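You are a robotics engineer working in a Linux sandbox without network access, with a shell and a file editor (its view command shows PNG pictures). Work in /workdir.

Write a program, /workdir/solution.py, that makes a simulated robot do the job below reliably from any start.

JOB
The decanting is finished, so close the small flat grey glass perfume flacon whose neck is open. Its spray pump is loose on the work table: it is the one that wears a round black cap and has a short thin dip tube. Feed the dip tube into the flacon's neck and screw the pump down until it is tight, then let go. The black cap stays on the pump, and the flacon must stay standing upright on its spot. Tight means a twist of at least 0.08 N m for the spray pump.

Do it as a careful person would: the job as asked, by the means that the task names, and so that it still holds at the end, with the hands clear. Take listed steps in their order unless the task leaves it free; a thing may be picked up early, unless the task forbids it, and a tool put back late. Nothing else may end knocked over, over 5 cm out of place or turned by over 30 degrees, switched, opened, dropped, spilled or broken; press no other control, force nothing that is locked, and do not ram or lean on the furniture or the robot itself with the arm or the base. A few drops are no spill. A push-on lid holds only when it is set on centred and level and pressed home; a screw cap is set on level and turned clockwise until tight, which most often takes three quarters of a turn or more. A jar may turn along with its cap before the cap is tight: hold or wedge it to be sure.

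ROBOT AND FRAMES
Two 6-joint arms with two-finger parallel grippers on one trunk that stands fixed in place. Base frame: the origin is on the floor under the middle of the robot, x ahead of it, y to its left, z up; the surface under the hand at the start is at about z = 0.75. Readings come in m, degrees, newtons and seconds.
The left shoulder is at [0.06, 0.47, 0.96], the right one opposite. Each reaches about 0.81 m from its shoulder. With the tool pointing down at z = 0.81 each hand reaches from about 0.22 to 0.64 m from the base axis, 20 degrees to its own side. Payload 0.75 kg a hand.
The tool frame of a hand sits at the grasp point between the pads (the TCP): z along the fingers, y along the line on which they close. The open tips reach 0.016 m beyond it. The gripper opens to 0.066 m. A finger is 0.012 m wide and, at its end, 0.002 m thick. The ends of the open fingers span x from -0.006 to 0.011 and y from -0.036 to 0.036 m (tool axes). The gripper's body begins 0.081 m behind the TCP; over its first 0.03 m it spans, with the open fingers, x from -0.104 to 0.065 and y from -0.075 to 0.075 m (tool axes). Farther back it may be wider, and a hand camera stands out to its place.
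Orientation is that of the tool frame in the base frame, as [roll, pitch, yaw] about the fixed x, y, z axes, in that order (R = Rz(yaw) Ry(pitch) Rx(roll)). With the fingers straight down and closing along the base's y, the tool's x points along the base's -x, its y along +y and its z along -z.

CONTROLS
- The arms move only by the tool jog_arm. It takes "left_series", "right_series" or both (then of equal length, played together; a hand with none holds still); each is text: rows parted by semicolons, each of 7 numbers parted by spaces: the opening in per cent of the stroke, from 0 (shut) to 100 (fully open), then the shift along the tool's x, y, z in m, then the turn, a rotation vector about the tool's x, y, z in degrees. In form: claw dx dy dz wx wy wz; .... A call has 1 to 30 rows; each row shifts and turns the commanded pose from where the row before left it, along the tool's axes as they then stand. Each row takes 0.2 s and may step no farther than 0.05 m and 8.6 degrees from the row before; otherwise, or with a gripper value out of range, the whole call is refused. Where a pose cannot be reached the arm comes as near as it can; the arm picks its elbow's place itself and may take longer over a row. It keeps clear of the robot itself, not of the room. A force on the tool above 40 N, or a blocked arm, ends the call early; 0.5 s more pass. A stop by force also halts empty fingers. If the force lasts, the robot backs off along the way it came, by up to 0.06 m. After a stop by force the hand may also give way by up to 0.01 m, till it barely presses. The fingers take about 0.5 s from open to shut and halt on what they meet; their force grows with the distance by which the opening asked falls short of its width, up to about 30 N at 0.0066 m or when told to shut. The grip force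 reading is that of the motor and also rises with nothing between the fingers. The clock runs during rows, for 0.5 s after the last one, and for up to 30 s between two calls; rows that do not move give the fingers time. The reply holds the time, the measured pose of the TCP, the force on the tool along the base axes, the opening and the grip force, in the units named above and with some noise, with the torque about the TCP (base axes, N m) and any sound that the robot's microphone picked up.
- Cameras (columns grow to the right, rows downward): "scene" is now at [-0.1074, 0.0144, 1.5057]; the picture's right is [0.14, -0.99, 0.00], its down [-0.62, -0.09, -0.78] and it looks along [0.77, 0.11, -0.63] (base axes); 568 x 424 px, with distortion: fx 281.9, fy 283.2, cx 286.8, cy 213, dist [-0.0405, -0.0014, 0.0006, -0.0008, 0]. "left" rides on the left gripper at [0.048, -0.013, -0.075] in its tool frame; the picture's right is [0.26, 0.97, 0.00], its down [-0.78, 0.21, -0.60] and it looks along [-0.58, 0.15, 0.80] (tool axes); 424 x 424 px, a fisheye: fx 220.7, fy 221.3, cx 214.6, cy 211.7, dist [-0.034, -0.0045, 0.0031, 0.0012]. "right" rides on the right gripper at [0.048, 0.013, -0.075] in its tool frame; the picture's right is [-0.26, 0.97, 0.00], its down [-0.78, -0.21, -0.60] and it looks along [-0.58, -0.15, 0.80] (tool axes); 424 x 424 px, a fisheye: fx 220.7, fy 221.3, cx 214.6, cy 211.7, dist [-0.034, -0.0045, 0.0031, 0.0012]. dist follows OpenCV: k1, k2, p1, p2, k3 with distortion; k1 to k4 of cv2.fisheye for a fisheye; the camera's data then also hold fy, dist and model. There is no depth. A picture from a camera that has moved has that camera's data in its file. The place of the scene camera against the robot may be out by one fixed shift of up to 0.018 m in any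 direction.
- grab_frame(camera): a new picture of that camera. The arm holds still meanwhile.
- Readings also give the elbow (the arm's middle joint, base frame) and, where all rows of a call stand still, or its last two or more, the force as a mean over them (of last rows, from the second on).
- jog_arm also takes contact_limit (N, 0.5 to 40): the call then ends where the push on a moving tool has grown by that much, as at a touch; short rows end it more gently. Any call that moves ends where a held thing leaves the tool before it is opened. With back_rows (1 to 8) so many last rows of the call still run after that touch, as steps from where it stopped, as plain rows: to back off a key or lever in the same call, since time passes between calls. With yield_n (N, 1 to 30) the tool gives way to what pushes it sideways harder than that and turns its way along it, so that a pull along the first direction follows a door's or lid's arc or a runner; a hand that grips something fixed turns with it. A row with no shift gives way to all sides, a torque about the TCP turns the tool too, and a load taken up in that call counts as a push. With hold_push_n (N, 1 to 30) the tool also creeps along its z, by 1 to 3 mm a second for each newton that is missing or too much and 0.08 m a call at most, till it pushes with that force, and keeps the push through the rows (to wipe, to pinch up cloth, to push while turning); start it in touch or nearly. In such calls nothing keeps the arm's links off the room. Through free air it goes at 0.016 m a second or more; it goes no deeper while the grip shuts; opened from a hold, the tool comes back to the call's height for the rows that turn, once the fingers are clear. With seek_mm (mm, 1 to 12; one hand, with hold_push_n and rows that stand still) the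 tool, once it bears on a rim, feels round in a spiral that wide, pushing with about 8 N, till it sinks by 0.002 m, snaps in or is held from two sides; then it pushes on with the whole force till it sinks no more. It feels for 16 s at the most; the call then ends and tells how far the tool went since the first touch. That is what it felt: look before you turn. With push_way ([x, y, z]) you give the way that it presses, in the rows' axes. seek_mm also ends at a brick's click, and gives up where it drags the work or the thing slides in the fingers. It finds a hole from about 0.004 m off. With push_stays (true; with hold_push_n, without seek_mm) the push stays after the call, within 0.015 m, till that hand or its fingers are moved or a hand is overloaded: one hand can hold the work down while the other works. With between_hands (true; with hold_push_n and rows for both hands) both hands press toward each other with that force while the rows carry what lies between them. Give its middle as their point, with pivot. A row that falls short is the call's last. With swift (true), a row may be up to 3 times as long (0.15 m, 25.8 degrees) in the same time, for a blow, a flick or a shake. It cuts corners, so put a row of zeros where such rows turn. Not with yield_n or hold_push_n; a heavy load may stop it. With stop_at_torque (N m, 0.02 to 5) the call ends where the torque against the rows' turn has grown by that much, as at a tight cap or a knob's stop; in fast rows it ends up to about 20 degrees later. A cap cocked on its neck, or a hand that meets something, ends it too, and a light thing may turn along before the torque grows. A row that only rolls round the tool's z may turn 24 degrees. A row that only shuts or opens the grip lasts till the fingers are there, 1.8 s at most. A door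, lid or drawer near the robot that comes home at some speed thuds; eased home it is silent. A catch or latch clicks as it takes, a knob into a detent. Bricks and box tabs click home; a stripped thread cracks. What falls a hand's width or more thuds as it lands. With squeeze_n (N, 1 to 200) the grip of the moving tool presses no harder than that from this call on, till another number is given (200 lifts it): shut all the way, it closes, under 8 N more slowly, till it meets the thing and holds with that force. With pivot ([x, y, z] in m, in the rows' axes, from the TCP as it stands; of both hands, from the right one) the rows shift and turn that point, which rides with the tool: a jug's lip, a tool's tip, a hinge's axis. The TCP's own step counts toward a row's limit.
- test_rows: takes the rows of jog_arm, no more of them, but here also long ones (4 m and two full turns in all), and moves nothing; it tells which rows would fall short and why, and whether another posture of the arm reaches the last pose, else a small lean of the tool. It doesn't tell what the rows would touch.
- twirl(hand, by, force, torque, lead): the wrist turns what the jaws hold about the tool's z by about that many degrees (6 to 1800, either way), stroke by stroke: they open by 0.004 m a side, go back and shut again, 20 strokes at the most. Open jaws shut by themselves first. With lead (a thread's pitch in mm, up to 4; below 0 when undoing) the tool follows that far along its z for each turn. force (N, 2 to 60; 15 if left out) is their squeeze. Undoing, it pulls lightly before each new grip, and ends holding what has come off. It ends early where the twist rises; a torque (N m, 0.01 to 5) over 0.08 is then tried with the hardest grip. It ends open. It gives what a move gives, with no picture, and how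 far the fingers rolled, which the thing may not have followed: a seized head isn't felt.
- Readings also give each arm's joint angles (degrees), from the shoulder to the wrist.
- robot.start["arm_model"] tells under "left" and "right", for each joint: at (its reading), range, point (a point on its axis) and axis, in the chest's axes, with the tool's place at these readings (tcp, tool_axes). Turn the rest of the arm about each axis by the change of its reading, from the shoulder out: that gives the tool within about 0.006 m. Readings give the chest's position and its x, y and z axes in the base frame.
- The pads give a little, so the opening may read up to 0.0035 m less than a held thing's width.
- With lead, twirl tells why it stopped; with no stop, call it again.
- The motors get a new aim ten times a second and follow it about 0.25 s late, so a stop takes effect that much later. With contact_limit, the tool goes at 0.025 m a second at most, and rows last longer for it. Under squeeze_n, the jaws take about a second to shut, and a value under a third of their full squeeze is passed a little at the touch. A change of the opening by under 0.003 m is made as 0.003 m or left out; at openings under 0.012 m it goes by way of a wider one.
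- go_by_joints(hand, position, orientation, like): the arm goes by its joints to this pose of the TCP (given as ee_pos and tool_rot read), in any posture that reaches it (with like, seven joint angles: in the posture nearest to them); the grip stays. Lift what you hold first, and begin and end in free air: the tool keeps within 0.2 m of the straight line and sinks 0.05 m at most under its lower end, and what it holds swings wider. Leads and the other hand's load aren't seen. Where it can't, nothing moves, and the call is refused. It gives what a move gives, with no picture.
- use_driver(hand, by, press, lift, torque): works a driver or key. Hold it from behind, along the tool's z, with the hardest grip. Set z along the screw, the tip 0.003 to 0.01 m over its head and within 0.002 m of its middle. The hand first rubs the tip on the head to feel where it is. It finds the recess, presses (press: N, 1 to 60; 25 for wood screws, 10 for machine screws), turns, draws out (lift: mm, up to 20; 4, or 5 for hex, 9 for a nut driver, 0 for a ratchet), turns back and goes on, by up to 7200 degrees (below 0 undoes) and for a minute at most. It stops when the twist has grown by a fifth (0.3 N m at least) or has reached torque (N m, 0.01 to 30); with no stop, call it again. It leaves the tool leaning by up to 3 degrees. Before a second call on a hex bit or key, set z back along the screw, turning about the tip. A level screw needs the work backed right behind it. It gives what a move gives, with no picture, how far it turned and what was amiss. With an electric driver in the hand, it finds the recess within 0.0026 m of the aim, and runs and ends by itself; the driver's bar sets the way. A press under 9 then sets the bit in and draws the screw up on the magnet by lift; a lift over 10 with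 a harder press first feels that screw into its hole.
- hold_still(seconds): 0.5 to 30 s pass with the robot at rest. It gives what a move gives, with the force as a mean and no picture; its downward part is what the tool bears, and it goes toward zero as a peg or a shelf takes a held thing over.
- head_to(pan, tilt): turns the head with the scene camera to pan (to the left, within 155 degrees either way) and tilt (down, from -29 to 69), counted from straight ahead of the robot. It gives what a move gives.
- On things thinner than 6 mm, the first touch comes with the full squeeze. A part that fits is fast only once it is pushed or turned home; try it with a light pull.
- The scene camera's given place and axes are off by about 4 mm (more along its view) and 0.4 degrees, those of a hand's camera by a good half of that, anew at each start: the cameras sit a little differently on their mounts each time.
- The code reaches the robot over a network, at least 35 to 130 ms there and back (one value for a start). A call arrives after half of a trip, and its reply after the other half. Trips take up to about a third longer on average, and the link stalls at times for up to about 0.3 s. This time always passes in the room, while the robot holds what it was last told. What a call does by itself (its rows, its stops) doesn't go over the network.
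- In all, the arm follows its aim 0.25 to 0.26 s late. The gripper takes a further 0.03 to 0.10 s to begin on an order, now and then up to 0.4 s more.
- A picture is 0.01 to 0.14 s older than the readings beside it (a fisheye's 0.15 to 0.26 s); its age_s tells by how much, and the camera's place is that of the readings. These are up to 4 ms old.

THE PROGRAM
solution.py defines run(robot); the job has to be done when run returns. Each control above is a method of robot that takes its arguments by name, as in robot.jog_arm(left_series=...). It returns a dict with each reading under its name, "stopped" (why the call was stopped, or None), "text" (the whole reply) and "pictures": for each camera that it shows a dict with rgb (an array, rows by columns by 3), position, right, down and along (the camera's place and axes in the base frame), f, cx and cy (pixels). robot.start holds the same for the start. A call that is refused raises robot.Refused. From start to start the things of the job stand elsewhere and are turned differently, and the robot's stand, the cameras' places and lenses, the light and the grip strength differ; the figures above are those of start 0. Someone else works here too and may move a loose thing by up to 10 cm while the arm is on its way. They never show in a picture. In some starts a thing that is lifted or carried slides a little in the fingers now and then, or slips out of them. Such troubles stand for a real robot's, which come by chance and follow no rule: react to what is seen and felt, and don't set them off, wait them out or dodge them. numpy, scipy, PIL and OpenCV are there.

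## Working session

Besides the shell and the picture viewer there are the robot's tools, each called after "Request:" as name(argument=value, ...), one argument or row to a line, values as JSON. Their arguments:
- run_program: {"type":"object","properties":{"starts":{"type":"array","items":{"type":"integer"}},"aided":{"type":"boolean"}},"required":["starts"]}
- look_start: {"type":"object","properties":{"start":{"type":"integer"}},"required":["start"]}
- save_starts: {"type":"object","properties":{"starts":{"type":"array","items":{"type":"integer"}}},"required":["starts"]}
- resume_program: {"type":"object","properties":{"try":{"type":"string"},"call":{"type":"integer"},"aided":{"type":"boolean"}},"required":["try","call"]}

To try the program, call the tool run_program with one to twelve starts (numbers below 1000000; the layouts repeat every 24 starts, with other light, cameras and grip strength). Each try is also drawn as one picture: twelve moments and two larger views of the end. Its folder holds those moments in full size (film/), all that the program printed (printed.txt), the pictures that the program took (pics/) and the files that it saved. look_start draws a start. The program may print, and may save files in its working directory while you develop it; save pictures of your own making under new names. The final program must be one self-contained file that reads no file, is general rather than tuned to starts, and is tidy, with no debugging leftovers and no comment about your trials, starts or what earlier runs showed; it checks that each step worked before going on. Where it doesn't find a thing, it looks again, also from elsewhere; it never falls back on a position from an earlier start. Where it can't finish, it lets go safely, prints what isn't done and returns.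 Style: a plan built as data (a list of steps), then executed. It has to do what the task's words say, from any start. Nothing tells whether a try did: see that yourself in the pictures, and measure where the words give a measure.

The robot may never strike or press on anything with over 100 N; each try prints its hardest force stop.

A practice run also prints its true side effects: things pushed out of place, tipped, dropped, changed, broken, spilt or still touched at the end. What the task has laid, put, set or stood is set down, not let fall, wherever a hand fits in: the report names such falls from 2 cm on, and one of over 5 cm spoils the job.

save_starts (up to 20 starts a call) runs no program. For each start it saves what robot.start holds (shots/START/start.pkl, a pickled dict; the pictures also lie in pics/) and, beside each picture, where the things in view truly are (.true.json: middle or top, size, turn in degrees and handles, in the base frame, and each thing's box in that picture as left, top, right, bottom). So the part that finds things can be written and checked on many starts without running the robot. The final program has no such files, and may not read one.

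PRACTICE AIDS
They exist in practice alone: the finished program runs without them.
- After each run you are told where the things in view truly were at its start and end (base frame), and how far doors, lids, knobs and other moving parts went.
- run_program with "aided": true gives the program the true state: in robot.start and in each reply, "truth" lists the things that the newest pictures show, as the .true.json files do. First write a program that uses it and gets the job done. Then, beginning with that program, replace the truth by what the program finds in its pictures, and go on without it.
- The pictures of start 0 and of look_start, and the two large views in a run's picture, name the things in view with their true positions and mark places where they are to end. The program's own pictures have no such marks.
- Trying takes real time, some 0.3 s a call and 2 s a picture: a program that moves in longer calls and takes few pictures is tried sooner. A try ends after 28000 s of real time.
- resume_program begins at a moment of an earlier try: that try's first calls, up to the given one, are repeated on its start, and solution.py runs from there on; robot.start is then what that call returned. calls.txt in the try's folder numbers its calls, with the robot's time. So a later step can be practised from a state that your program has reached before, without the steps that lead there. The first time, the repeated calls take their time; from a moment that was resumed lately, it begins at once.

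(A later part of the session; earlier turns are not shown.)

```bash
cd /workdir; cat src/d_planning.py src/a_geometry.py
```

```text
# ---------------------------------------------------------------- planning

DECK_EDGE, DECK_TOP = 0.22, 0.795       # the robot's own platform
CLUTTER_TOP = 0.93                      # whatever is not bare wood may stand this high
MAT_BORDER, OVERHANG = 0.03, 0.02       # ahead it begins with a flat mat; at the sides rims may jut out
GLARE = 40                              # looking this way, the lamp's reflection hides the white tube
PAD = np.array([0.001, 0.0, 0.009])     # where the cap's middle lies between the fingers
PICK_OPENING = 0.036
HOVER = 0.075                           # this far over a grip the hand clears the flacon
FEED_SLANT = 35                         # the lean of the grip that can stand the pump upright

# Balls that cover a finger (outward from the pad, along z, radius) and the rest of a hand (x, y, z, radius).
FINGER_BALLS = np.array([[0.002, 0.010, 0.006], [0.005, -0.002, 0.008], [0.007, -0.017, 0.011],
                         [0.011, -0.036, 0.016], [0.015, -0.060, 0.022]])
HAND_BALLS = np.array([[0, y, -0.097, 0.024] for y in (-0.055, -0.02, 0.02, 0.055)] + [
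    [0.048, 0, -0.090, 0.022], [-0.05, 0, -0.115, 0.025], [-0.083, 0, -0.105, 0.028],
    [0, 0, -0.14, 0.04], [0, 0, -0.2, 0.045]])
TIP_CORNERS = np.array(list(product((-0.006, 0.011), (-0.02, 0.02), (0.016,))))
FINGERTIPS = 4                          # so many of the balls come first and may reach the table


def balls(arm, joints, opening, load=None):
    """Centres and radii of balls that cover an arm, the wider the less sure their place is."""
    place, axes, elbow, wrist = arm.linkage.posture(joints)
    half = max(opening / 2, CAP_RADIUS)
    hand = np.vstack([[[0.002, side * (half + y), z, r] for y, z, r in FINGER_BALLS for side in (1, -1)],
                      HAND_BALLS])
    if load:
        hand = np.vstack([hand, [*load.place, CAP_HALF], [*(load.place + TUBE_END * load.axes[:, 2]), 0.002]])
    centres = place[..., None, :] + hand[:, :3] @ np.swapaxes(axes, -1, -2)
    forearm = wrist[..., None, :] + np.linspace(0.25, 1, 4)[:, None] * (elbow - wrist)[..., None, :]
    radii = hand[:, 3] + np.minimum(0.05 * length(hand[:, :3]), 0.008)
    return np.concatenate([centres, forearm], -2), np.r_[radii, [0.05] * 4]


def gap_between(first, second):
    """The least gap between two sets of balls."""
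    distances = length(first[0][..., :, None, :] - second[0][..., None, :, :])
    return (distances - first[1][:, None] - second[1]).min((-1, -2))


def shortfall(value, wanted, scale):
    return (np.maximum(wanted - value, 0) / scale) ** 2


class Table:
    """What stands in the arms' way: the clutter round the bare wood, the robot's deck and the flacon."""

    def __init__(self, view):
        self.flacon = None
        self.chart(view)

    def chart(self, view):
        grid = table_map((0.4, 0.0), (0.45, 0.6), TABLE)
        wood = cv2.morphologyEx(np.uint8(view.wood(view.project(grid)) > 0.2), cv2.MORPH_OPEN, disc(0.008))
        bare = cv2.morphologyEx(wood, cv2.MORPH_CLOSE, np.ones_like(disc(0.045))) | (grid[..., 0] < DECK_EDGE + 0.04)
        inside, outside = (cv2.distanceTransform(np.uint8(m), cv2.DIST_L2, 5) for m in (bare, 1 - bare))
        self.corner, self.free = grid[0, 0, :2], (inside - outside) * MAP_STEP

    def room(self, points):
        """The level distance to the nearest clutter."""
        cells = np.clip((points[..., :2] - self.corner) / MAP_STEP, 0, np.array(self.free.shape) - 1).astype(int)
        return self.free[cells[..., 0], cells[..., 1]]

    def from_flacon(self, points):
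        half = np.array([FLACON_HALF_WIDTH, FLACON_HALF_DEPTH])
        local = (points - self.flacon.place) @ about("z", azimuth(self.flacon.axes[:, 0]))
        aside = np.maximum(np.abs(local[..., :2]) - half, 0)
        return np.hypot(length(aside), np.maximum(points[..., 2] - TABLE - FLACON_HEIGHT + 0.006, 0))

    def gap(self, cover, flacon=True):
        """The least gap between a set of balls and anything that stands here."""
        centres, radii = cover
        x, z = centres[..., 0], centres[..., 2]
        room = self.room(centres) + np.interp(np.abs(centres[..., 1]), (0.2, 0.25), (MAT_BORDER, -OVERHANG))
        gaps = [np.where(np.arange(len(radii)) < FINGERTIPS, 1.0, z - TABLE),
                np.hypot(np.maximum(x - DECK_EDGE, 0), np.maximum(z - DECK_TOP, 0)),
                np.hypot(np.maximum(room, 0), np.maximum(z - CLUTTER_TOP, 0))]
        if flacon and self.flacon:
            gaps.append(self.from_flacon(centres))
        return (np.min(gaps, 0) - radii).min(-1)

    def cost(self, arm, places, axes, opening, rise=0.0, flacon=True):
        """How awkward tool poses are, together with the poses `rise` above them; infinite where they cannot be."""
        total = 0
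        for height in {0.0, rise / 2, rise}:
            joints = arm.linkage.joints(places + height * UP, axes)
            slack, gap = arm.linkage.slack(joints), self.gap(balls(arm, joints, opening), flacon)
            here = (shortfall(slack, 12, 8) + shortfall(joints[..., 4], 28, 12)
                    + shortfall(gap, 0.02, 0.008) + shortfall(gap, 0.007, 0.002))
            total = np.maximum(total, np.where((slack > 0) & (gap > -0.003), here, np.inf))
        return total


def lowest_tip(axes):
    """How far the lowest fingertip lies over the tool's origin."""
    return (TIP_CORNERS @ axes[..., 2, :, None])[..., 0].min(-1)


def grip_pose(cap, tube, slant, spin, roll=0.0):
    """Tool poses that take a lying pump by its cap, slanted toward the tube and rolled about it."""
    axes = about("z", tube) @ about("x", roll) @ leaning(0.0, slant, spin)
    places = cap - axes @ PAD
    lowest = lowest_tip(axes) - axes[..., 2, :] @ PAD + CAP_RADIUS
    return places + axes[..., 2] * (np.maximum(0.0015 - lowest, 0) / axes[..., 2, 2])[..., None], axes


def feed_pose(mouth, toward, height):
    """Tool poses that hold the pump upright with the cap's middle this far over the mouth."""
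    axes = leaning(toward, 90.0 - FEED_SLANT)
    return mouth + height * UP - axes @ PAD, axes


def screw_place(cap, axes):
    """Where the tool grips the upright cap, high enough to keep the fingertips off the flacon."""
    return cap + 0.003 * UP - axes @ PAD


class Hole:
    """The odds of where a hole truly lies, as offsets from the place at which it was seen."""

    def __init__(self, clearance):
        self.clearance = clearance
        self.spots = offsets(0.003 + clearance, 0.4 * clearance) @ np.eye(3)[:2]
        self.odds = 1 / (1 + (length(self.spots) / 0.0018) ** 2) ** 2

    def fits(self, offset):
        return np.exp(-(length((self.spots - offset)[..., :2]) / self.clearance) ** 2)

    def likeliest(self):
        return self.spots[np.argmax(self.fits(self.spots[:, None]) @ self.odds)]

    def missed(self, offset):
        self.odds *= 1 - 0.9 * self.fits(offset)


class Stroke:
    """A clockwise turn of a tool about the upright cap, corrected by how the hand's camera sees the cap along it."""

    def __init__(self, arm, first, span):
        self.arm, self.first, self.span = arm, first, span
        self.caps, self.leans = {}, {}  # what was seen at each share of the stroke
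        self.drift = np.zeros(3)        # how far the flacon has been dragged from its spot
        self.pull = np.zeros(3)

    def axes(self, share):
        return self.arm.tilt @ about("z", -self.span * np.asarray(share)) @ self.first

    def learn(self, share, eye, cap):
        """Take in one of three sightings of the cap; only its lean across the line of sight is trusted."""
        across = unit(np.cross(UP, cap.place - eye))
        self.drift = self.drift + (cap.place - self.caps.get(share, cap.place)) * LEVEL / 3
        self.caps[share], self.leans[share] = cap.place, (across[:2], across @ cap.axes[:, 2])
        sides, leans = map(np.array, zip(*self.leans.values()))
        lean = np.linalg.solve(sides.T @ sides + 0.05 * np.eye(2), sides.T @ leans)
        self.arm.tilt = turn(np.degrees(np.cross(UP, np.r_[lean, 1.0])))

    def shift(self, way):
        self.caps = {share: place + way for share, place in self.caps.items()}
        self.drift = self.drift + way * LEVEL

    def renew(self, cap):
        """Begin at the cap's new place, and from now on pull against the way that it was dragged."""
        dragged = cap - self.caps[0.0]
        self.shift(dragged)
        self.pull = np.clip(self.pull - 0.9 * dragged, -0.007, 0.007) * LEVEL

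    def pose(self, share):
        curve = np.polyfit(list(self.caps), list(self.caps.values()), 2)
        axes = self.axes(share)
        return screw_place(np.power.outer(share, [2, 1, 0]) @ curve, axes), axes

    def path(self, angle):
        """The joints along so many degrees of the stroke, beginning where the tool is."""
        shares = np.linspace(0, angle / self.span, 1 + round(angle / 14))
        places, axes = self.pose(shares)
        joints = self.arm.linkage.joints(places + np.outer(shares, self.pull), axes)
        return joints[1:] - joints[0] + self.arm.joints


def viewpoints(arm, target):
    """Tool poses that have the target in the part of the hand's picture beyond the fingers, and the lines of sight."""
    toward, lean, spin, distance = choices(range(0, 360, 15), range(0, 81, 10), (0, 180), (0.13, 0.16, 0.2, 0.25))
    axes = leaning(toward, lean, spin)
    sight = unit([0.033, 0, 0.016] - arm.camera) * distance[:, None]
    return target - apply(axes, arm.camera + sight), axes, apply(axes, sight)


def elevation(sight):
    return np.degrees(np.arcsin(-unit(sight)[..., 2]))


def dazzle(sight):
    """How much a line of sight runs into the glare on the table."""
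    return shortfall(np.hypot(wrap(azimuth(sight) - GLARE), 0.7 * (elevation(sight) - 25)), 45, 10)


def cheapest(costs, what):
    if not np.isfinite(np.min(costs)):
        raise Setback(f"there is no room or reach to {what}")
    return np.unravel_index(np.argmin(costs), np.shape(costs))


def route(table, arm, other, goal):
    """Joint corners of the shortest way to a goal that stays high and clear of the table's things and the other arm."""
    def exits(joints):
        place, axes, _, _ = arm.linkage.posture(joints)
        options = [joints - [0, lift, 0, 0, 0, 0] for lift in (0, 5, 12, 22, 35)]
        options += list(arm.linkage.joints(place + np.outer([0.06, 0.12], 0.5 * UP - axes[:, 2]), axes))
        return [q for q in options if q is options[0] or (arm.linkage.slack(q) > -9 and np.abs(q - joints).max() < 50)]

    start, others = arm.joints, balls(other, other.joints, other.opening, other.load)
    ways = []
    for out, back in product(exits(start), exits(goal)):
        corners = np.array([start, out, back, goal])
        path = np.vstack([np.linspace(a, b, n) for a, b, n in zip(corners, corners[1:], (5, 30, 5))])
        cover = balls(arm, path, arm.opening, arm.load)
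        lowest = (cover[0][..., 2] - cover[1]).min(-1) - TABLE - FLACON_HEIGHT
        gaps = np.array([table.gap(cover), gap_between(cover, others), lowest])
        wanted = np.minimum(np.minimum(gaps[:, :1], gaps[:, -1:]) - 0.002, 0.025)
        lack = np.maximum(wanted - gaps, 0).max()
        ways.append((1e4 * lack + np.abs(np.diff(corners, axis=0)).max(1).sum(), lack, corners[1:]))
    _, lack, corners = min(ways, key=lambda way: way[0])
    if lack > 0.015:
        raise Setback(f"the {arm.side} arm has no clear way")
    return corners
"""Close the small perfume flacon: feed its spray pump into the neck and screw it tight."""
from collections import namedtuple
from functools import partial
from itertools import product

import cv2
import numpy as np
from scipy.linalg import block_diag
from scipy.spatial.transform import Rotation

UP = np.array([0.0, 0.0, 1.0])
LEVEL = np.array([1.0, 1.0, 0.0])
TABLE = 0.75

# The pump, measured along its axis from the middle of its black cap.
CAP_RADIUS, CAP_HALF, HOUSING_END, TUBE_END = 0.011, 0.014, 0.022, 0.047
# The flacon, measured from the middle of its mouth.
FLACON_HEIGHT, FLACON_HALF_WIDTH, FLACON_HALF_DEPTH = 0.052, 0.027, 0.0115
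SEATED = 0.008          # height of the cap's middle over the mouth when the pump sits on the thread


class Setback(Exception):
    """A step did not work out."""


# ---------------------------------------------------------------- geometry

def unit(v):
    v = np.asarray(v, float)
    return v / np.linalg.norm(v, axis=-1, keepdims=True)


def length(v):
    return np.linalg.norm(v, axis=-1)


def turn(vector):
    """Rotation matrix of a rotation vector in degrees."""
    return Rotation.from_rotvec(vector, degrees=True).as_matrix()


def turn_vector(matrix):
    return Rotation.from_matrix(matrix).as_rotvec(degrees=True)


def about(axis, degrees):
    """Rotation matrices about one of the base axes."""
    angle = np.radians(np.asarray(degrees, float))
    k = "xyz".index(axis)
    i, j = (k + 1) % 3, (k + 2) % 3
    matrix = np.zeros(angle.shape + (3, 3))
    matrix[..., k, k] = 1
    matrix[..., i, i] = matrix[..., j, j] = np.cos(angle)
    matrix[..., j, i], matrix[..., i, j] = np.sin(angle), -np.sin(angle)
    return matrix


def apply(matrix, vector):
    return (matrix @ np.asarray(vector, float)[..., None])[..., 0]


def heading(degrees):
    return about("z", degrees)[..., 0]


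def azimuth(v):
    return np.degrees(np.arctan2(v[..., 1], v[..., 0]))


def wrap(degrees, period=360):
    return (degrees + period / 2) % period - period / 2


def frame(z, y):
    z = unit(z)
    y = unit(y - z * (y @ z))
    return np.column_stack([np.cross(y, z), y, z])


def righting(direction):
    """The least rotation that points a downward direction straight down."""
    return turn(np.degrees(np.cross(direction, -UP)))


def leaning(toward, lean, spin=0.0):
    """Tool axes with the fingers `lean` degrees off the vertical, pointing to the azimuth `toward`.

    With no spin the hand camera is on the lower side."""
    return about("z", toward) @ about("y", 180.0 - np.asarray(lean)) @ about("z", spin)


def ring(radius, z, count=24):
    return heading(np.arange(count) * 360 / count) * radius + z * UP


def slab(a, b, chamfer, z):
    return np.array([[i * x, j * y, z] for i in (1, -1) for j in (1, -1)
                     for x, y in ((a, b - chamfer), (a - chamfer, b))])


def choices(*ranges):
    """Every combination of the given values, as one array for each range."""
    return np.array(list(product(*ranges)), float).T
```

```bash
cd /workdir; sed -n 250,275p src/e_job.py; cat src/b_vision.py
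```

```text
        arm.open(PICK_OPENING)
        for height, within, doubt in ((0.06, 0.003, 0.004), (0.03, 0.002, 0.003), (0.014, 0.0015, 0.002)):
            place, axes = grip_pose(*self.lying(), *grip)
            arm.move(place + height * UP, axes, within)
            self.follow_pump(arm.view(), doubt)
        arm.lower(0.028, line=grip_pose(*self.lying(), *grip))
        arm.relax()
        self.follow_pump(arm.view(), 0.002, arm.place[2] + lowest_tip(arm.axes))
        load = arm.in_tool(self.pump)
        arm.shut(30)
        if not arm.holds_cap():
            raise Setback("the fingers missed the cap")
        arm.load = Sight(load.place * [1, 0, 1], frame(load.axes[:, 2] * [1, 0, 1], np.array([0, 1.0, 0])), 0)
        self.state = state
        arm.move(arm.place + HOVER * UP)
        if self.see_load(arm.view()).score < PUMP_SEEN:
            raise Setback("the pump is not to be seen in the fingers")

    def see_load(self, view, shown=TUBE_END):
        """The pump in the fingers, as it sat there before unless it has plainly shifted or pivoted."""
        arm, score = self.arm, partial(pump_score, shown=shown)
        if not arm.holds_cap():
            raise Setback("the pump has slipped out of the fingers")
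        before = arm.in_base(arm.load)
        pump = track(score, view, before, 0.0005)
        if shown == TUBE_END:


# ---------------------------------------------------------------- vision

CAP_SHAPE = np.vstack([ring(CAP_RADIUS, -CAP_HALF), ring(CAP_RADIUS, CAP_HALF - 0.0005)])
PUMP_SHAPE = np.vstack([CAP_SHAPE, ring(0.001, TUBE_END, 6)])
BODY_SHAPE = np.vstack([slab(FLACON_HALF_WIDTH, FLACON_HALF_DEPTH, 0.003, 0.001 - FLACON_HEIGHT),
                        slab(FLACON_HALF_WIDTH, FLACON_HALF_DEPTH, 0.003, -0.0115),
                        slab(0.0235, 0.009, 0.0025, -0.0075)])
NECK_SHAPE = np.vstack([ring(0.0048, 0), ring(0.0048, -0.007)])

# How glass looks across its outline: stations in mm, from the inside outward, and what each step from one to the
# next counts if it begins greyer than the last station, grows brighter, changes its tint or changes its brightness.
Profile = namedtuple("Profile", "shape count stations weights")
BODY = Profile(BODY_SHAPE, 64, [-3.5, -1.8, -0.6, 0.6, 1.8, 3.2, 5.5],
               [[0.13, 0.17, 0.10, -0.07, -0.19, -0.21],
                [-0.06, 0.09, 0.04, 0.04, -0.01, 0.03],
                [0.02, 0.15, 0.34, 0.17, -0.06, -0.29],
                [0.03, 0.05, 0.17, 0.11, -0.13, -0.17]])
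NECK = Profile(NECK_SHAPE, 32, [-2.0, -0.8, 0.8, 2.0, 3.5],
               [[0.11, 0.03, -0.04, -0.02],
                [-0.05, 0.26, 0.18, -0.13],
                [-0.06, 0.14, 0.14, -0.03],
                [-0.11, 0.14, 0.18, -0.11]])
LAYERS = {"red": (1, 0, 0), "blue": (0, 0, 1), "light": (0.33, 0.34, 0.33),
          "pale": (-1, 0, 1), "grey": (-2, 2.6, -0.6)}
MAP_STEP = 0.002
SPINS = np.outer(range(-20, 21, 10), UP)
PUMP_SURE, FLACON_SURE = 0.7, 0.35      # the least scores that count anywhere on the table
PUMP_SEEN, FLACON_SEEN = 0.55, 0.6      # and those that confirm a thing where it is expected
CAP_SEEN, BODY_SEEN, TUBE_SEEN = 0.4, 0.28, 0.8

Sight = namedtuple("Sight", "place axes score")
NOTHING = Sight(np.array([0.4, 0.0, TABLE]), np.eye(3), 0.0)


def ranked(sights):
    return sorted([*sights, NOTHING], key=lambda sight: -sight.score)


class View:
    """One picture, the camera that took it and, for a hand's camera, that hand's pose and opening."""

    def __init__(self, picture, hand=None):
        self.picture, self.hand = picture, hand
        self.eye = np.array(picture["position"], float)
        u, _, v = np.linalg.svd(np.column_stack([picture[k] for k in ("right", "down", "along")]))
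        self.axes = u @ v
        self.layers = {}
        tints, light = self.layer("grey", 1.5), self.layer("light", 1.5)
        wooden = (tints < -0.2) & (tints > -0.9) & (light > 4)
        self.wood_tint, self.wood_light = (np.median(tints[wooden]), np.median(light[wooden])) if wooden.any() else (-0.4, 4.8)

    def pixel_at(self, point):
        """The size of a pixel, in metres, at a point."""
        return length(point - self.eye) / self.picture["f"]

    def at_height(self, sight, z):
        """A sighting slid along its line of sight to a known height."""
        ray = sight.place - self.eye
        return sight._replace(place=self.eye + ray * (z - self.eye[2]) / ray[2])

    def project(self, points):
        x, y, z = np.moveaxis((points - self.eye) @ self.axes, -1, 0)
        p, k = self.picture, self.picture["dist"]
        if p["model"] == "fisheye":
            r = np.hypot(x, y) + 1e-12
            t = np.arctan2(r, z)
            gain = t * np.polyval([k[3], k[2], k[1], k[0], 1], t * t) / r
            u, v = x * gain, y * gain
        else:
            x, y = x / z, y / z
            r2 = x * x + y * y
            gain = np.polyval([k[4], k[1], k[0], 1], r2)
            u = x * gain + 2 * k[2] * x * y + k[3] * (r2 + 2 * x * x)
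            v = y * gain + 2 * k[3] * x * y + k[2] * (r2 + 2 * y * y)
        return np.stack([u * p["f"] + p["cx"], v * p["fy"] + p["cy"]], -1)

    def shows(self, points):
        """Whether the lines of sight to these points lie in the picture and pass the hand's own fingers."""
        pixels, size = self.project(points), np.array(self.picture["rgb"].shape[1::-1])
        shown = ((pixels > 3) & (pixels < size - 4)).all(-1)
        if self.hand:
            place, axes, opening = self.hand
            shown &= length(pixels - [self.picture["cx"], self.picture["cy"]]) < 1.02 * self.picture["f"]
            eye, rays = (self.eye - place) @ axes, (points - self.eye) @ axes
            for face in (0.012, 0.007, 0.002, -0.003, -0.008):
                hit = eye + rays * (face - eye[0]) / np.minimum(rays[..., :1], -1e-6)
                shown &= (hit[..., 2] > 0.019) | ((np.abs(hit[..., 1]) < opening / 2 - 0.001) & (hit[..., 2] > -0.055))
        return shown

    def layer(self, name, blur):
        """One mix of the logarithms of the colours."""
        if (name, blur) not in self.layers:
            logs = np.log(cv2.GaussianBlur(np.float32(self.picture["rgb"]), (0, 0), blur) + 10)
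            self.layers[name, blur] = logs @ np.float32(LAYERS[name])
        return self.layers[name, blur]

    def at(self, name, blur, pixels):
        return cv2.remap(self.layer(name, blur), np.float32(pixels), None,
                         cv2.INTER_LINEAR, borderMode=cv2.BORDER_REPLICATE)

    def greyness(self, blur, pixels):
        """About 0 on the table's wood, 1 on what is black, grey or white, and -1 on what is red."""
        return np.clip(1.25 * (1 - self.at("grey", blur, pixels) / self.wood_tint), -1, 1)

    def wood(self, pixels):
        return np.clip(4 * (0.85 - np.abs(self.greyness(1.0, pixels))), 0, 1)

    def glass(self, pixels, wood=0.0, full=1.0):
        """From 0 on wood of the given greyness to 1 on what is greyer by `full` without being dark."""
        bright = np.clip(4 * (self.at("light", 1.0, pixels) - self.wood_light + 0.75), 0, 1)
        return np.clip((self.greyness(1.0, pixels) - wood) / full, 0, 1) * bright

    def across(self, points, normals, places, axes):
        """Pixels of a model's points for many poses, their normals in the picture, and weights for their mean."""
        pixels = self.project(places[:, None] + points @ axes.transpose(0, 2, 1))
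        steps = self.project(places[0] + (points + 1e-4 * normals) @ axes[0].T) - pixels[0]
        shown = self.shows(places[0] + (points + 0.001 * normals) @ axes[0].T)
        return pixels, unit(steps), shown / max(shown.sum(), 0.7 * len(shown))


def outline(shape, eye, count):
    """Points and outward normals on the silhouette of a convex shape."""
    centre = shape.mean(0)
    seen = (shape - eye) @ frame(centre - eye, np.array([0.31, 0.52, 0.79]))
    flat = seen[:, :2] / seen[:, 2:]
    first = cv2.convexHull(np.float32(flat), returnPoints=False).ravel()
    second = np.roll(first, -1)
    run = np.r_[0, np.cumsum(length(flat[second] - flat[first]))]
    where = np.interp((np.arange(count) + 0.5) / count * run[-1], run, np.arange(len(run)))
    a, b = shape[first[where.astype(int)]], shape[second[where.astype(int)]]
    points = a + (b - a) * (where % 1)[:, None]
    normals = unit(np.cross(b - a, points - eye))
    return points, normals * np.sign(((points - centre) * normals).sum(1, keepdims=True))


def cap_score(view, places, axes, width):
    """How much darker the picture is on the cap's wall than beside it; the glossy top may have any shade."""
    def steps(points, normals):
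        pixels, normals, weights = view.across(points, normals, places, axes)
        outer, inner = pixels + normals * width, pixels - normals * width
        red, blue = (view.at(name, 0.6 * width, outer) - view.at(name, 0.6 * width, inner) for name in ("red", "blue"))
        return red, np.maximum(np.abs(red), np.abs(red - blue)), weights

    eye = (view.eye - places[0]) @ axes[0]
    points, normals = outline(CAP_SHAPE, eye, 64)
    darker, other, weights = steps(points, normals)
    on_top = (points[:, 2] < 1e-6 - CAP_HALF) & (eye[2] < -CAP_HALF)
    marks = np.where(on_top, 0.75 * np.tanh(other / 0.5), np.tanh(darker / 0.5))
    if on_top.any():
        near = points[on_top] * [-1, -1, 1]
        facing = near[:, :2] @ eye[:2] > CAP_RADIUS ** 2
        marks[:, on_top] += 0.6 * facing * np.tanh(steps(near, normals[on_top])[0] / 0.5)
    return marks @ weights


def tube_ridge(view, places, axes, width, stations):
    """How much whiter the picture is on the pump's axis than beside it, at these stations."""
    eye = (view.eye - places[0]) @ axes[0]
    pixels, normals, _ = view.across(np.outer(stations, UP), unit(np.cross(UP, eye)), places, axes)
    aside = normals * (width + 0.0012 / view.pixel_at(places[0]))
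    ridge = 0
    for name in ("blue", "pale"):
        on, left, right = (view.at(name, 0.6 * width, pixels + s) for s in (0, aside, -aside))
        ridge = ridge + on - np.maximum(left, right)
    return ridge


def pump_score(view, places, axes, width, shown=TUBE_END):
    """A black cap with a white tube, of which so much, counted from the cap's middle, is in the open."""
    score = cap_score(view, places, axes, width)
    stations = np.linspace(HOUSING_END - 0.002, TUBE_END - 0.002, 14)
    if shown > stations[1]:
        ridge = tube_ridge(view, places, axes, width, stations[stations < shown])
        score = score + 0.6 * np.tanh(ridge / 0.3).mean(1)
    if shown >= TUBE_END:
        ends = tube_ridge(view, places, axes, width, TUBE_END + width * view.pixel_at(places[0]) * np.array([-1, 1, 2]))
        score = score + 0.15 * np.tanh((ends[:, 0] - np.maximum(ends[:, 1:].max(1), 0)) / 0.6)
    return score


def glass_score(view, places, axes, width):
    """How well the flacon's silhouette parts grey glass from brown wood of a like brightness."""
    eye = (view.eye - places[0]) @ axes[0]
    pixels, normals, weights = view.across(*outline(BODY_SHAPE, eye, 96), places, axes)
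    blur = 0.6 * width
    outer, inner = pixels + normals * width, pixels - normals * width
    grey = view.greyness(blur, inner) - np.maximum(view.greyness(blur, outer), -0.15)
    step = np.abs(view.at("light", blur, inner) - view.at("light", blur, outer))
    return (np.tanh(grey / 0.5) * np.clip(2 - step / 0.5, 0, 1)) @ weights


def profile_score(profile, view, places, axes, width):
    """How well a close picture follows the profile of a glass part's outline."""
    eye, scale = (view.eye - places[0]) @ axes[0], max(1.0, width / 1.5)
    pixels, normals, weights = view.across(*outline(profile.shape, eye, profile.count), places, axes)
    stations = np.array(profile.stations) * 0.001 * scale / view.pixel_at(places[0] + profile.shape.mean(0))
    pixels = np.float32(pixels)[:, :, None] + np.float32(normals[:, None] * stations[:, None])
    grey, light = (view.at(name, blur * scale, pixels.reshape(len(places), -1, 2)).reshape(pixels.shape[:3])
                   for name, blur in (("grey", 1.0), ("light", 0.7)))
    tint = grey / np.float32(view.wood_tint)
    outer = np.minimum(tint[..., -1:], 1.12)
    greyer = np.tanh((outer - tint[..., :-1]) / (0.45 * np.maximum(outer, 0.35))) * np.clip(outer / 0.2, 0, 1)
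    brighter = np.tanh(np.diff(light) / 0.12)
    marks = np.concatenate([greyer, brighter, np.tanh(np.abs(np.diff(tint)) / 0.2), np.abs(brighter)], -1)
    return marks @ np.float32(profile.weights).ravel() @ weights


def body_score(view, places, axes, width):
    return profile_score(BODY, view, places, axes, width)


def open_score(view, places, axes, width):
    """The flacon with its bare neck."""
    return body_score(view, places, axes, width) + profile_score(NECK, view, places, axes, width)


def capped_score(view, places, axes, width):
    """A cap that stands on the neck of a flacon."""
    return cap_score(view, places + SEATED * axes[..., 2], axes * [1, -1, -1], width)


def closed_score(view, places, axes, width):
    return capped_score(view, places, axes, width) + body_score(view, places, axes, width)


def mark(score, view, place, axes, width=1.5):
    return float(score(view, place[None], axes[None], width)[0])


def fit(score, view, guess, moves, doubt, widths, count):
    """Refine a pose by cross-entropy search, judging edges over so many pixels in each round.

    Each row of `moves` is a shift and a turn that span the search at first; `doubt` tells for
    each of them how many times as far the guess may plausibly be off."""
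    random = np.random.default_rng(0)
    mean, cover = np.zeros(6), np.eye(6)
    for width in widths:
        tries = mean + random.standard_normal((count, 6)) @ np.linalg.cholesky(cover + 1e-9 * np.eye(6)).T
        tries[0] = mean
        shifts, turns = np.hsplit(tries @ moves, 2)
        marks = score(view, guess.place + shifts, turn(turns) @ guess.axes, width)
        marks = marks - 0.004 * ((tries / doubt) ** 2).sum(1)
        best = tries[np.argsort(-marks)[:count // 10]] - mean
        mean, cover = mean + best.mean(0), 0.3 * cover + 0.7 * best.T @ best / len(best)
    place, axes = guess.place + mean @ moves[:, :3], turn(mean @ moves[:, 3:]) @ guess.axes
    return Sight(place, axes, mark(score, view, place, axes, widths[-1]))


def refine(score, view, guess, shift, lean, spin=0.0, depth=0.0, pitch=0.0):
    """Fit a thing that is known to about `shift` metres across the line of sight and `depth` along it.

    In degrees, it may `lean` sideways, `pitch` toward the camera and `spin` about the vertical."""
    across, upward, along = frame(guess.place - view.eye, UP).T
    moves = block_diag([shift * across, shift * upward, depth * along],
                       [lean * np.cross(across, UP), pitch * across, spin * UP])
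    first = max(1.5, 0.8 * shift / view.pixel_at(guess.place))
    widths = np.round(2 * np.geomspace(first, 1.5, 4)) / 2
    return fit(score, view, guess, moves, 1, [*np.repeat(widths, 3), 1.5, 1.5], 240)


def track(score, view, before, play):
    """A thing within `play` metres of where it was before, unless it has plainly shifted."""
    same, shifted = refine(score, view, before, play, 1000 * play, 1000 * play), refine(score, view, before, 0.003, 3, 3)
    return shifted if shifted.score > same.score + 0.1 else same


def offsets(reach, step=0.0028):
    """A grid of offsets within a circle, the nearest first."""
    grid = choices(*[np.arange(-(reach // step), reach // step + 1) * step] * 2).T
    return grid[np.argsort(length(grid))][:np.sum(length(grid) <= reach)]


def scan(score, view, places, axes):
    """The best of these places for a thing that is turned this way, judged roughly."""
    width = max(1.0, round(0.005 / view.pixel_at(places[0])) / 2)
    marks = score(view, places, np.broadcast_to(axes, (len(places), 3, 3)), width)
    return Sight(places[np.argmax(marks)], axes, marks.max())


def seek(score, view, guess, reach, turns):
    """Fit a thing that may be `reach` off across the line of sight, and turned by any of these rotation vectors."""
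    places = guess.place + offsets(reach) @ frame(guess.place - view.eye, UP).T[:2]
    starts = [scan(score, view, places, axes) for axes in turn(turns) @ guess.axes]
    return ranked(refine(score, view, start, 0.003, 2, spin=3, depth=0.004, pitch=2)
                  for start in [guess, *ranked(starts)[:min(3, len(starts))]])[0]


def seek_closed(view, guess, reach, tilt=np.eye(3), lean=3):
    """The flacon with the cap on its neck, within reach of a guess and turned any way; None if it is not there."""
    for spins in (SPINS, np.outer(range(-90, 90, 10), UP)):
        flacon = seek(closed_score, view, guess._replace(axes=tilt @ about("z", azimuth(guess.axes[:, 0]))), reach, spins)
        flacon = flacon._replace(axes=tilt @ about("z", azimuth(flacon.axes[:, 0])))
        flacon = refine(closed_score, view, flacon, 0.0015, lean, spin=3, depth=0.005, pitch=lean)
        if mark(capped_score, view, *flacon[:2]) > CAP_SEEN and mark(body_score, view, *flacon[:2]) > BODY_SEEN:
            return flacon
    return None


def table_map(centre, half, z):
    x, y = (np.arange(c - h, c + h, MAP_STEP) for c, h in zip(centre, np.broadcast_to(half, 2)))
    return np.stack([*np.meshgrid(x, y, indexing="ij"), np.full((len(x), len(y)), z)], -1)


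def disc(radius):
    return cv2.getStructuringElement(cv2.MORPH_ELLIPSE, (2 * int(radius / MAP_STEP) + 1,) * 2)


def share(view, measure, points):
    """The mean of a measure over those of the points that the picture shows."""
    shown = view.shows(points)
    return float((measure(view.project(points)) * shown).sum() / max(shown.sum(), 0.6 * shown.size))


def blobs(view, grid, values, size):
    """Places of a map where a patch stands out from the bare wood round it, the plainest first."""
    shown = view.shows(grid)
    values = np.where(shown, values, np.median(values[shown]) if shown.any() else 0)
    values = cv2.GaussianBlur(np.float32(values), (0, 0), 0.003 / MAP_STEP)
    stands = cv2.morphologyEx(values, cv2.MORPH_TOPHAT, disc(size))
    stands = cv2.GaussianBlur(stands, (0, 0), 0.3 * size / MAP_STEP)
    peaks = (stands == cv2.dilate(stands, disc(0.6 * size))) & (stands > 0.05)
    marks = [height * share(view, view.wood, spot + ring(1.5 * size, 0, 48)[None]) ** 2
             for spot, height in zip(grid[peaks], stands[peaks])]
    return grid[peaks][np.argsort(marks)[::-1][:5]]


def search(score, shape, view, spots, poses):
    """Fits of a thing that rests on bare wood at one of the spots, turned like one of the poses."""
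    found, sag = [], 0.006 if view.hand else 0.001
    for spot in spots:
        pixel = view.pixel_at(spot)
        widths = [max(1.0, round(2 * w / pixel) / 2) for w in (0.0025, 0.0016, 0.001)]
        starts = ranked(scan(score, view, spot + offsets(0.015) @ np.eye(3)[:2], axes) for axes in poses)
        sight = ranked(fit(score, view, start, np.diag([0.002, 0.002, sag, 0, 0, 5]), [4, 4, 1, 1, 1, 4],
                           np.repeat(widths, 3), 120) for start in starts[:3])[0]
        points, normals = outline(shape, (view.eye - sight.place) @ sight.axes, 48)
        around = sight.place + (points + max(0.006, 3.5 * pixel) * normals)[None] @ sight.axes.T
        found.append(sight._replace(score=sight.score * min(1, 1.3 * share(view, view.wood, around)) ** 2))
    return found


def search_pump(view, centre, half):
    """Sightings of the lying pump within a window on the table, the best first."""
    grid = table_map(centre, half, TABLE + CAP_RADIUS)
    spots = blobs(view, grid, -view.at("red", 0.6, view.project(grid)), 0.02)
    poses = [frame(heading(a), UP) for a in np.arange(0, 360, 7.5)]
    return ranked(view.at_height(sight, TABLE + CAP_RADIUS) for sight in search(pump_score, PUMP_SHAPE, view, spots, poses))


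def search_flacon(view, centre, half):
    """Sightings of the standing flacon within a window on the table, the best first."""
    grid = table_map(centre, np.add(half, 0.03), TABLE + FLACON_HEIGHT / 2)
    spots = blobs(view, grid, view.glass(view.project(grid)), 0.035) + UP * FLACON_HEIGHT / 2
    poses = about("z", range(0, 180, 12))
    found = []
    for sight in search(glass_score, BODY_SHAPE, view, spots, poses):
        points, _ = outline(BODY_SHAPE, (view.eye - sight.place) @ sight.axes, 48)
        rings = points.mean(0) + (points - points.mean(0)) * np.array([1.3, 0.3, 0.6, 0.8])[:, None, None]
        rings = sight.place + rings @ sight.axes.T
        wood = max(0, np.percentile(view.greyness(1.0, view.project(rings[:1])), 35))
        glassy = share(view, partial(view.glass, wood=wood, full=0.35), rings[1:])
        whole = min(1, 1.3 * view.shows(rings).mean())
        found.append(sight._replace(score=sight.score * min(1, 1.1 * glassy) ** 3 * whole ** 2))
    return ranked(view.at_height(sight, TABLE + FLACON_HEIGHT) for sight in found)


def search_any_flacon(view, centre, half):
    """The same where the cap may stand on its neck and hide much of it."""
    sights = search_flacon(view, centre, half)
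    closed = view.hand and sights[0].score > 0.1 and seek_closed(view, sights[0], 0.01)
    return [closed] if closed else sights
```

```bash
cd /workdir; cat dev/aid.py dev/exp11.py build.sh; cat runs/052_start42/calls.txt | sed -n 136,150p | cut -c1-260; ls runs/052_start42/film runs/052_start42
```

```text
# ======== development wrapper
import pickle, traceback, sys
np.set_printoptions(precision=4, suppress=True, linewidth=170)
LOG = []; STATE = {'n': 0, 'truth': {}, 'time': 0}
NAMES = {'small perfume flacon': 'F', 'round flacon cap': 'C', 'spray pump': 'P'}
def _mm(v): return np.round(np.asarray(v) * 1000, 1)
_call = Link.call
def call(self, control, **a):
    r = _call(self, control, **a); STATE['n'] += 1; STATE['time'] = self.readings.get('time')
    T = {}
    for t in r.get('truth') or []:
        if t['name'] in NAMES:
            k = NAMES[t['name']]
            if k == 'P':
                c = [x for x in r['truth'] if x['name'] == 'round flacon cap']
                if not c or length(np.array(c[0]['centre']) - t['centre']) > 0.035: continue
            T[k] = (np.array(t['centre']), t['yaw'], t['tilt'])
    if control == 'grab_frame':
        STATE['truth'] = T
        for p in r['pictures'].values(): p['n'] = STATE['n']; p['cam'] = a['camera']; p['truth'] = T; p['boxes'] = {NAMES[t['name']]: t.get('box') for t in r.get('truth') or [] if NAMES.get(t['name']) in T and length(np.array(t['centre']) - T[NAMES[t['name']]][0]) < 1e-6}
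        print('  [%d t=%.0f] %s' % (STATE['n'], STATE['time'], a['camera']), ' '.join('%s%s y%.0f t%.0f' % (k, _mm(v[0]).astype(int), v[1], v[2]) for k, v in sorted(T.items())))
    elif r.get('stopped') or r.get('sound'): print('  [%d] stop' % STATE['n'], r.get('stopped'), r.get('sound'))
    return r
Link.call = call
def _kind(score): return 'flacon' if score in (body_score, open_score) else 'closed' if score is closed_score else 'pump'
_refine = refine
def refine(score, view, guess, *a, **k):
    s = _refine(score, view, guess, *a, **k); kind = _kind(score); T = view.picture.get('truth', {})
    t = T.get('F' if kind != 'pump' else 'C'); e = _mm(s.place - t[0] - (0.026 * UP if kind != 'pump' else 0)) if t else None
    if not STATE.get('seek'): print('      %s %.2f moved %s err %s ax %s' % (kind, s.score, _mm(s.place - guess.place), e, s.axes[:, 2].round(2)), 'yaw %.0f' % wrap(azimuth(s.axes[:, 0]) - t[1], 180) if t and kind != 'pump' else '')
    if not STATE.get('seek'): LOG.append(dict(op='refine', kind=kind, n=view.picture.get('n'), guess=tuple(guess), args=a, kw=getattr(score, 'keywords', {}), out=tuple(s), step=STATE.get('step')))
    return s
_seek = seek
def seek(score, view, guess, *a, **k):
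    STATE['seek'] = True; s = _seek(score, view, guess, *a, **k); STATE['seek'] = False; kind = _kind(score); T = view.picture.get('truth', {})
    t = T.get('F' if kind != 'pump' else 'C'); e = _mm(s.place - t[0] - (0.026 * UP if kind != 'pump' else 0)) if t else None
    print('      seek %s %.2f moved %s err %s ax %s' % (kind, s.score, _mm(s.place - guess.place), e, s.axes[:, 2].round(2)))
    LOG.append(dict(op='seek', kind=kind, n=view.picture.get('n'), guess=tuple(guess), args=a, out=tuple(s), step=STATE.get('step')))
    return s
PICS = {}
def _logged(f, kind):
    def g(view, centre, half):
        r = f(view, centre, half); s = r[0]
        print('      search %s %.2f/%.2f %s az %.0f' % (kind, s.score, r[1].score if len(r) > 1 else 0, _mm(s.place), azimuth(s.axes[:, 0 if kind == 'flacon' else 2])))
        LOG.append(dict(op='search', kind=kind, n=view.picture.get('n'), args=(centre, half), out=tuple(s), step=STATE.get('step')))
        return r
    return g
search_pump, search_flacon = _logged(search_pump, 'pump'), _logged(search_flacon, 'flacon')
_view = View.__init__
def _init(self, picture, hand=None):
    _view(self, picture, hand); picture['hand'] = hand; PICS[picture.get('n', 0)] = picture
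View.__init__ = _init
def _trace(cls, name, show):
    f = getattr(cls, name)
    def g(self, *a, **k):
        r = f(self, *a, **k); print('   ', name, show(self, r, *a)); return r
    setattr(cls, name, g)
_trace(Job, 'plan_carry', lambda s, r: (round(r[0], 1), r[1].side, [int(x) for x in r[2]]))
_trace(Job, 'plan_feed_grip', lambda s, r: (round(r[0], 1), r[1].side))
_trace(Job, 'plan_feed', lambda s, r: (r[0], r[1].round(3), r[2][:, 2].round(2), r[2][:, 0].round(2)))
_trace(Arm, 'shut', lambda s, r, f: (s.side, float(s.read('gripper_width')), float(s.read('grip_force')), s.place, s.read('ft_force')))
_sight_mouth = Job.sight_mouth
def sight_mouth(self, shown):
    n0 = len(LOG); r = _sight_mouth(self, shown)
    T = STATE['truth']; out = '    sight_mouth way %s tube %s' % (_mm(r[0]), r[1].round(3)); true = None
    if len(T) == 3:
        true = T['F'][0] + 0.026 * UP - T['C'][0], unit(T['P'][0] - T['C'][0])
        out += ' TRUE %s %s t%s ERR %s' % (_mm(true[0]), true[1].round(2), T['C'][2], _mm(r[0] - true[0]))
    LOG.append(dict(op='mouth', n=STATE['n'], first=n0, shown=shown, out=r, true=true)); print(out)
    return (true[0], r[1]) if CHEAT and true else r
Job.sight_mouth = sight_mouth
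_trace(Job, 'plan_stroke', lambda s, r: (r.arm.side, r.span, r.first[:, 2].round(2), r.first[:, 0].round(2)))
_trace(Stroke, 'learn', lambda s, r, *a: 'lean %.1f tilt %s drift %s' % (np.degrees(s.leans[a[0]][1]), turn_vector(s.arm.tilt).round(1), _mm(s.drift)))
_trace(Job, 'twist', lambda s, r, *a: 'turned %.0f push %d %s' % (s.turned, s.push, a))
_trace(Job, 'seat_collar', lambda s, r, h: 'over by %.1f' % (1e3 * (s.arm.place[2] - h)))
_trace(Job, 'come_round', lambda s, r, *a: '%.1f' % r)
_trace(Job, 'capped', lambda s, r, v, *a: '%s cap %.2f body %.2f' % (r, mark(capped_score, v, *s.table.flacon[:2]), mark(body_score, v, *s.table.flacon[:2])))
_trace(Arm, 'move', lambda s, r, p, *a: '%s to %s miss %s F %s call %d' % (s.side, _mm(p), _mm(s.place - p), s.read('ft_force').round(0), STATE['n']) if not STATE.get('lower') else '\b')
_lower = Arm.lower
def lower(self, *a, **k):
    STATE['lower'] = True; out = sys.stdout; sys.stdout = open('/dev/null', 'w'); z = self.place[2]
    try: r = _lower(self, *a, **k)
    finally: STATE['lower'] = False; sys.stdout = out
    print('    lower', r, 'by %.1f' % ((z - self.place[2]) * 1e3), _mm(self.place), self.read('ft_force').round(0), 'call', STATE['n']); return r
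Arm.lower = lower
def _pushy(name):
    f = getattr(Arm, name)
    def g(self, *a, **k):
        F = self.read('ft_force').round(0); z = _mm(self.place); r = f(self, *a, **k); print('   ', name, z, F, '->', _mm(self.place), self.read('ft_force').round(0), 'strain', self.strain.round(1), 'call', STATE['n'])
        if name == 'bear_along':
            T = [self.read('ft_torque')]
            for _ in range(EXTRA): self.command([], rest=1); T.append(self.read('ft_torque'))
            LOG.append(dict(op='bear', n=STATE['n'], T=np.array(T), F=self.read('ft_force'), axes=self.axes, place=self.place, joints=self.joints, strain=self.strain, rows=len(a[0]), grip=float(self.read('grip_force')), side=self.side))
        if PEEK and name == 'bear_along': self.link.call('grab_frame', camera=self.side)
        return r
    setattr(Arm, name, g)
_pushy('relax'); _pushy('bear_along')
_command = Arm.command
def command(self, aims, *a, **k):
    before = (self.aim.copy(), self.joints, self.place, self.strain); r = _command(self, aims, *a, **k)
    LOG.append(dict(op='cmd', n=STATE['n'], side=self.side, before=before, aim=self.aim.copy(), joints=self.joints, place=self.place, strain=self.strain, bias=self.bias.copy(), F=self.read('ft_force'), text=self.link.readings.get('text', '')[:200]))
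    return r
Arm.command = command
def _marked(step):
    def action(job):
        if STATE['n'] > 900: raise SystemExit('too many calls')
        STATE['step'] = step.aim; print('== call', STATE['n'], 't', STATE['time']); return step.action(job)
    return step._replace(action=action)
PLAN[:] = [_marked(s) for s in PLAN]
_run = run
def run(robot):
    out = sys.stdout; sys.stdout = open('debug.txt', 'w')
    try:
        if robot.start['time'] > 1: resume(robot)
        _run(robot)
    except BaseException: traceback.print_exc(file=sys.stdout)
    finally:
        pickle.dump((LOG, PICS), open('log.pkl', 'wb')); sys.stdout.close(); sys.stdout = out
        print(''.join(open('debug.txt').readlines()[-1:])[:200])

def resume(robot):
    aims = {}; print(robot.start.keys())
    if 'arm_model' not in robot.start: robot.start['arm_model'] = pickle.load(open('/workdir/shots/0/start.pkl', 'rb'))['arm_model']
    for side in ('left', 'right'):
        place = np.array(robot.start[side + '_ee_pos']) + 0.02 * UP; rot = robot.start[side + '_tool_rot']
        r = robot.go_by_joints(hand=side, position=list(place), orientation=list(rot), like=list(robot.start[side + '_joint angles'])); robot.start.update(r)
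        aims[side] = Linkage(robot.start, side).joints(place, Rotation.from_euler('xyz', rot, degrees=True).as_matrix())
    robot.start['pictures'] = {'scene': robot.grab_frame(camera='scene')['pictures']['scene']}
    _init = Job.__init__
    def init(self, robot):
        _init(self, robot); self.state = ON_NECK
        for arm in self.arms: arm.aim = aims[arm.side]; print(arm.side, 'strain', arm.strain)
        F = [t for t in robot.grab_frame(camera='left')['truth'] + robot.grab_frame(camera='right')['truth'] if t['name'] == 'small perfume flacon'][0]
        self.table.flacon = Sight(np.array(F['centre']) + 0.026 * UP + [0.004, -0.004, 0], about('z', F['yaw']), 1)
        self.feeds = [0]
    Job.__init__ = init
EXTRA = 0; CHEAT = False; PEEK = False

def lift_test(job):
    arm = job.arm; job.grip_cap(); start = arm.place; arm.view()
    arm.move(start + 0.012 * UP); arm.view(); t = STATE['truth']
    print('TEST lifted', _mm(arm.place - start), 'LATCHED' if t['C'][0][2] - t['F'][0][2] < 0.038 else 'OFF', t['C'][0][2], t['F'][0][2])
    arm.move(start); job.release_cap()
PLAN.insert([s.aim for s in PLAN].index('let go'), _marked(Step('lift test', lift_test, {TIGHT})))
#!/bin/bash
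cd /workdir; cat src/*.py > solution.py
for f in "$@"; do cat dev/$f.py >> solution.py; done
python -c "import ast;ast.parse(open('solution.py').read())" && wc -l solution.py
136 162.4 s jog_arm
137 163.4 s jog_arm
138 164.6 s jog_arm
139 164.8 s grab_frame
140 165.0 s grab_frame
141 166.2 s jog_arm
142 167.3 s jog_arm
143 168.9 s jog_arm
144 170.5 s jog_arm
145 174.9 s jog_arm
146 179.8 s jog_arm
147 179.9 s grab_frame
148 183.0 s jog_arm
149 183.1 s grab_frame
150 188.0 s jog_arm
runs/052_start42:
calls.txt
debug.txt
film
film.png
log.pkl
pics
printed.txt
solution.py

runs/052_start42/film:
00_0s.png
01_24s.png
02_56s.png
03_80s.png
04_119s.png
05_147s.png
06_200s.png
07_245s.png
08_317s.png
09_380s.png
10_463s.png
11_489s.png
```

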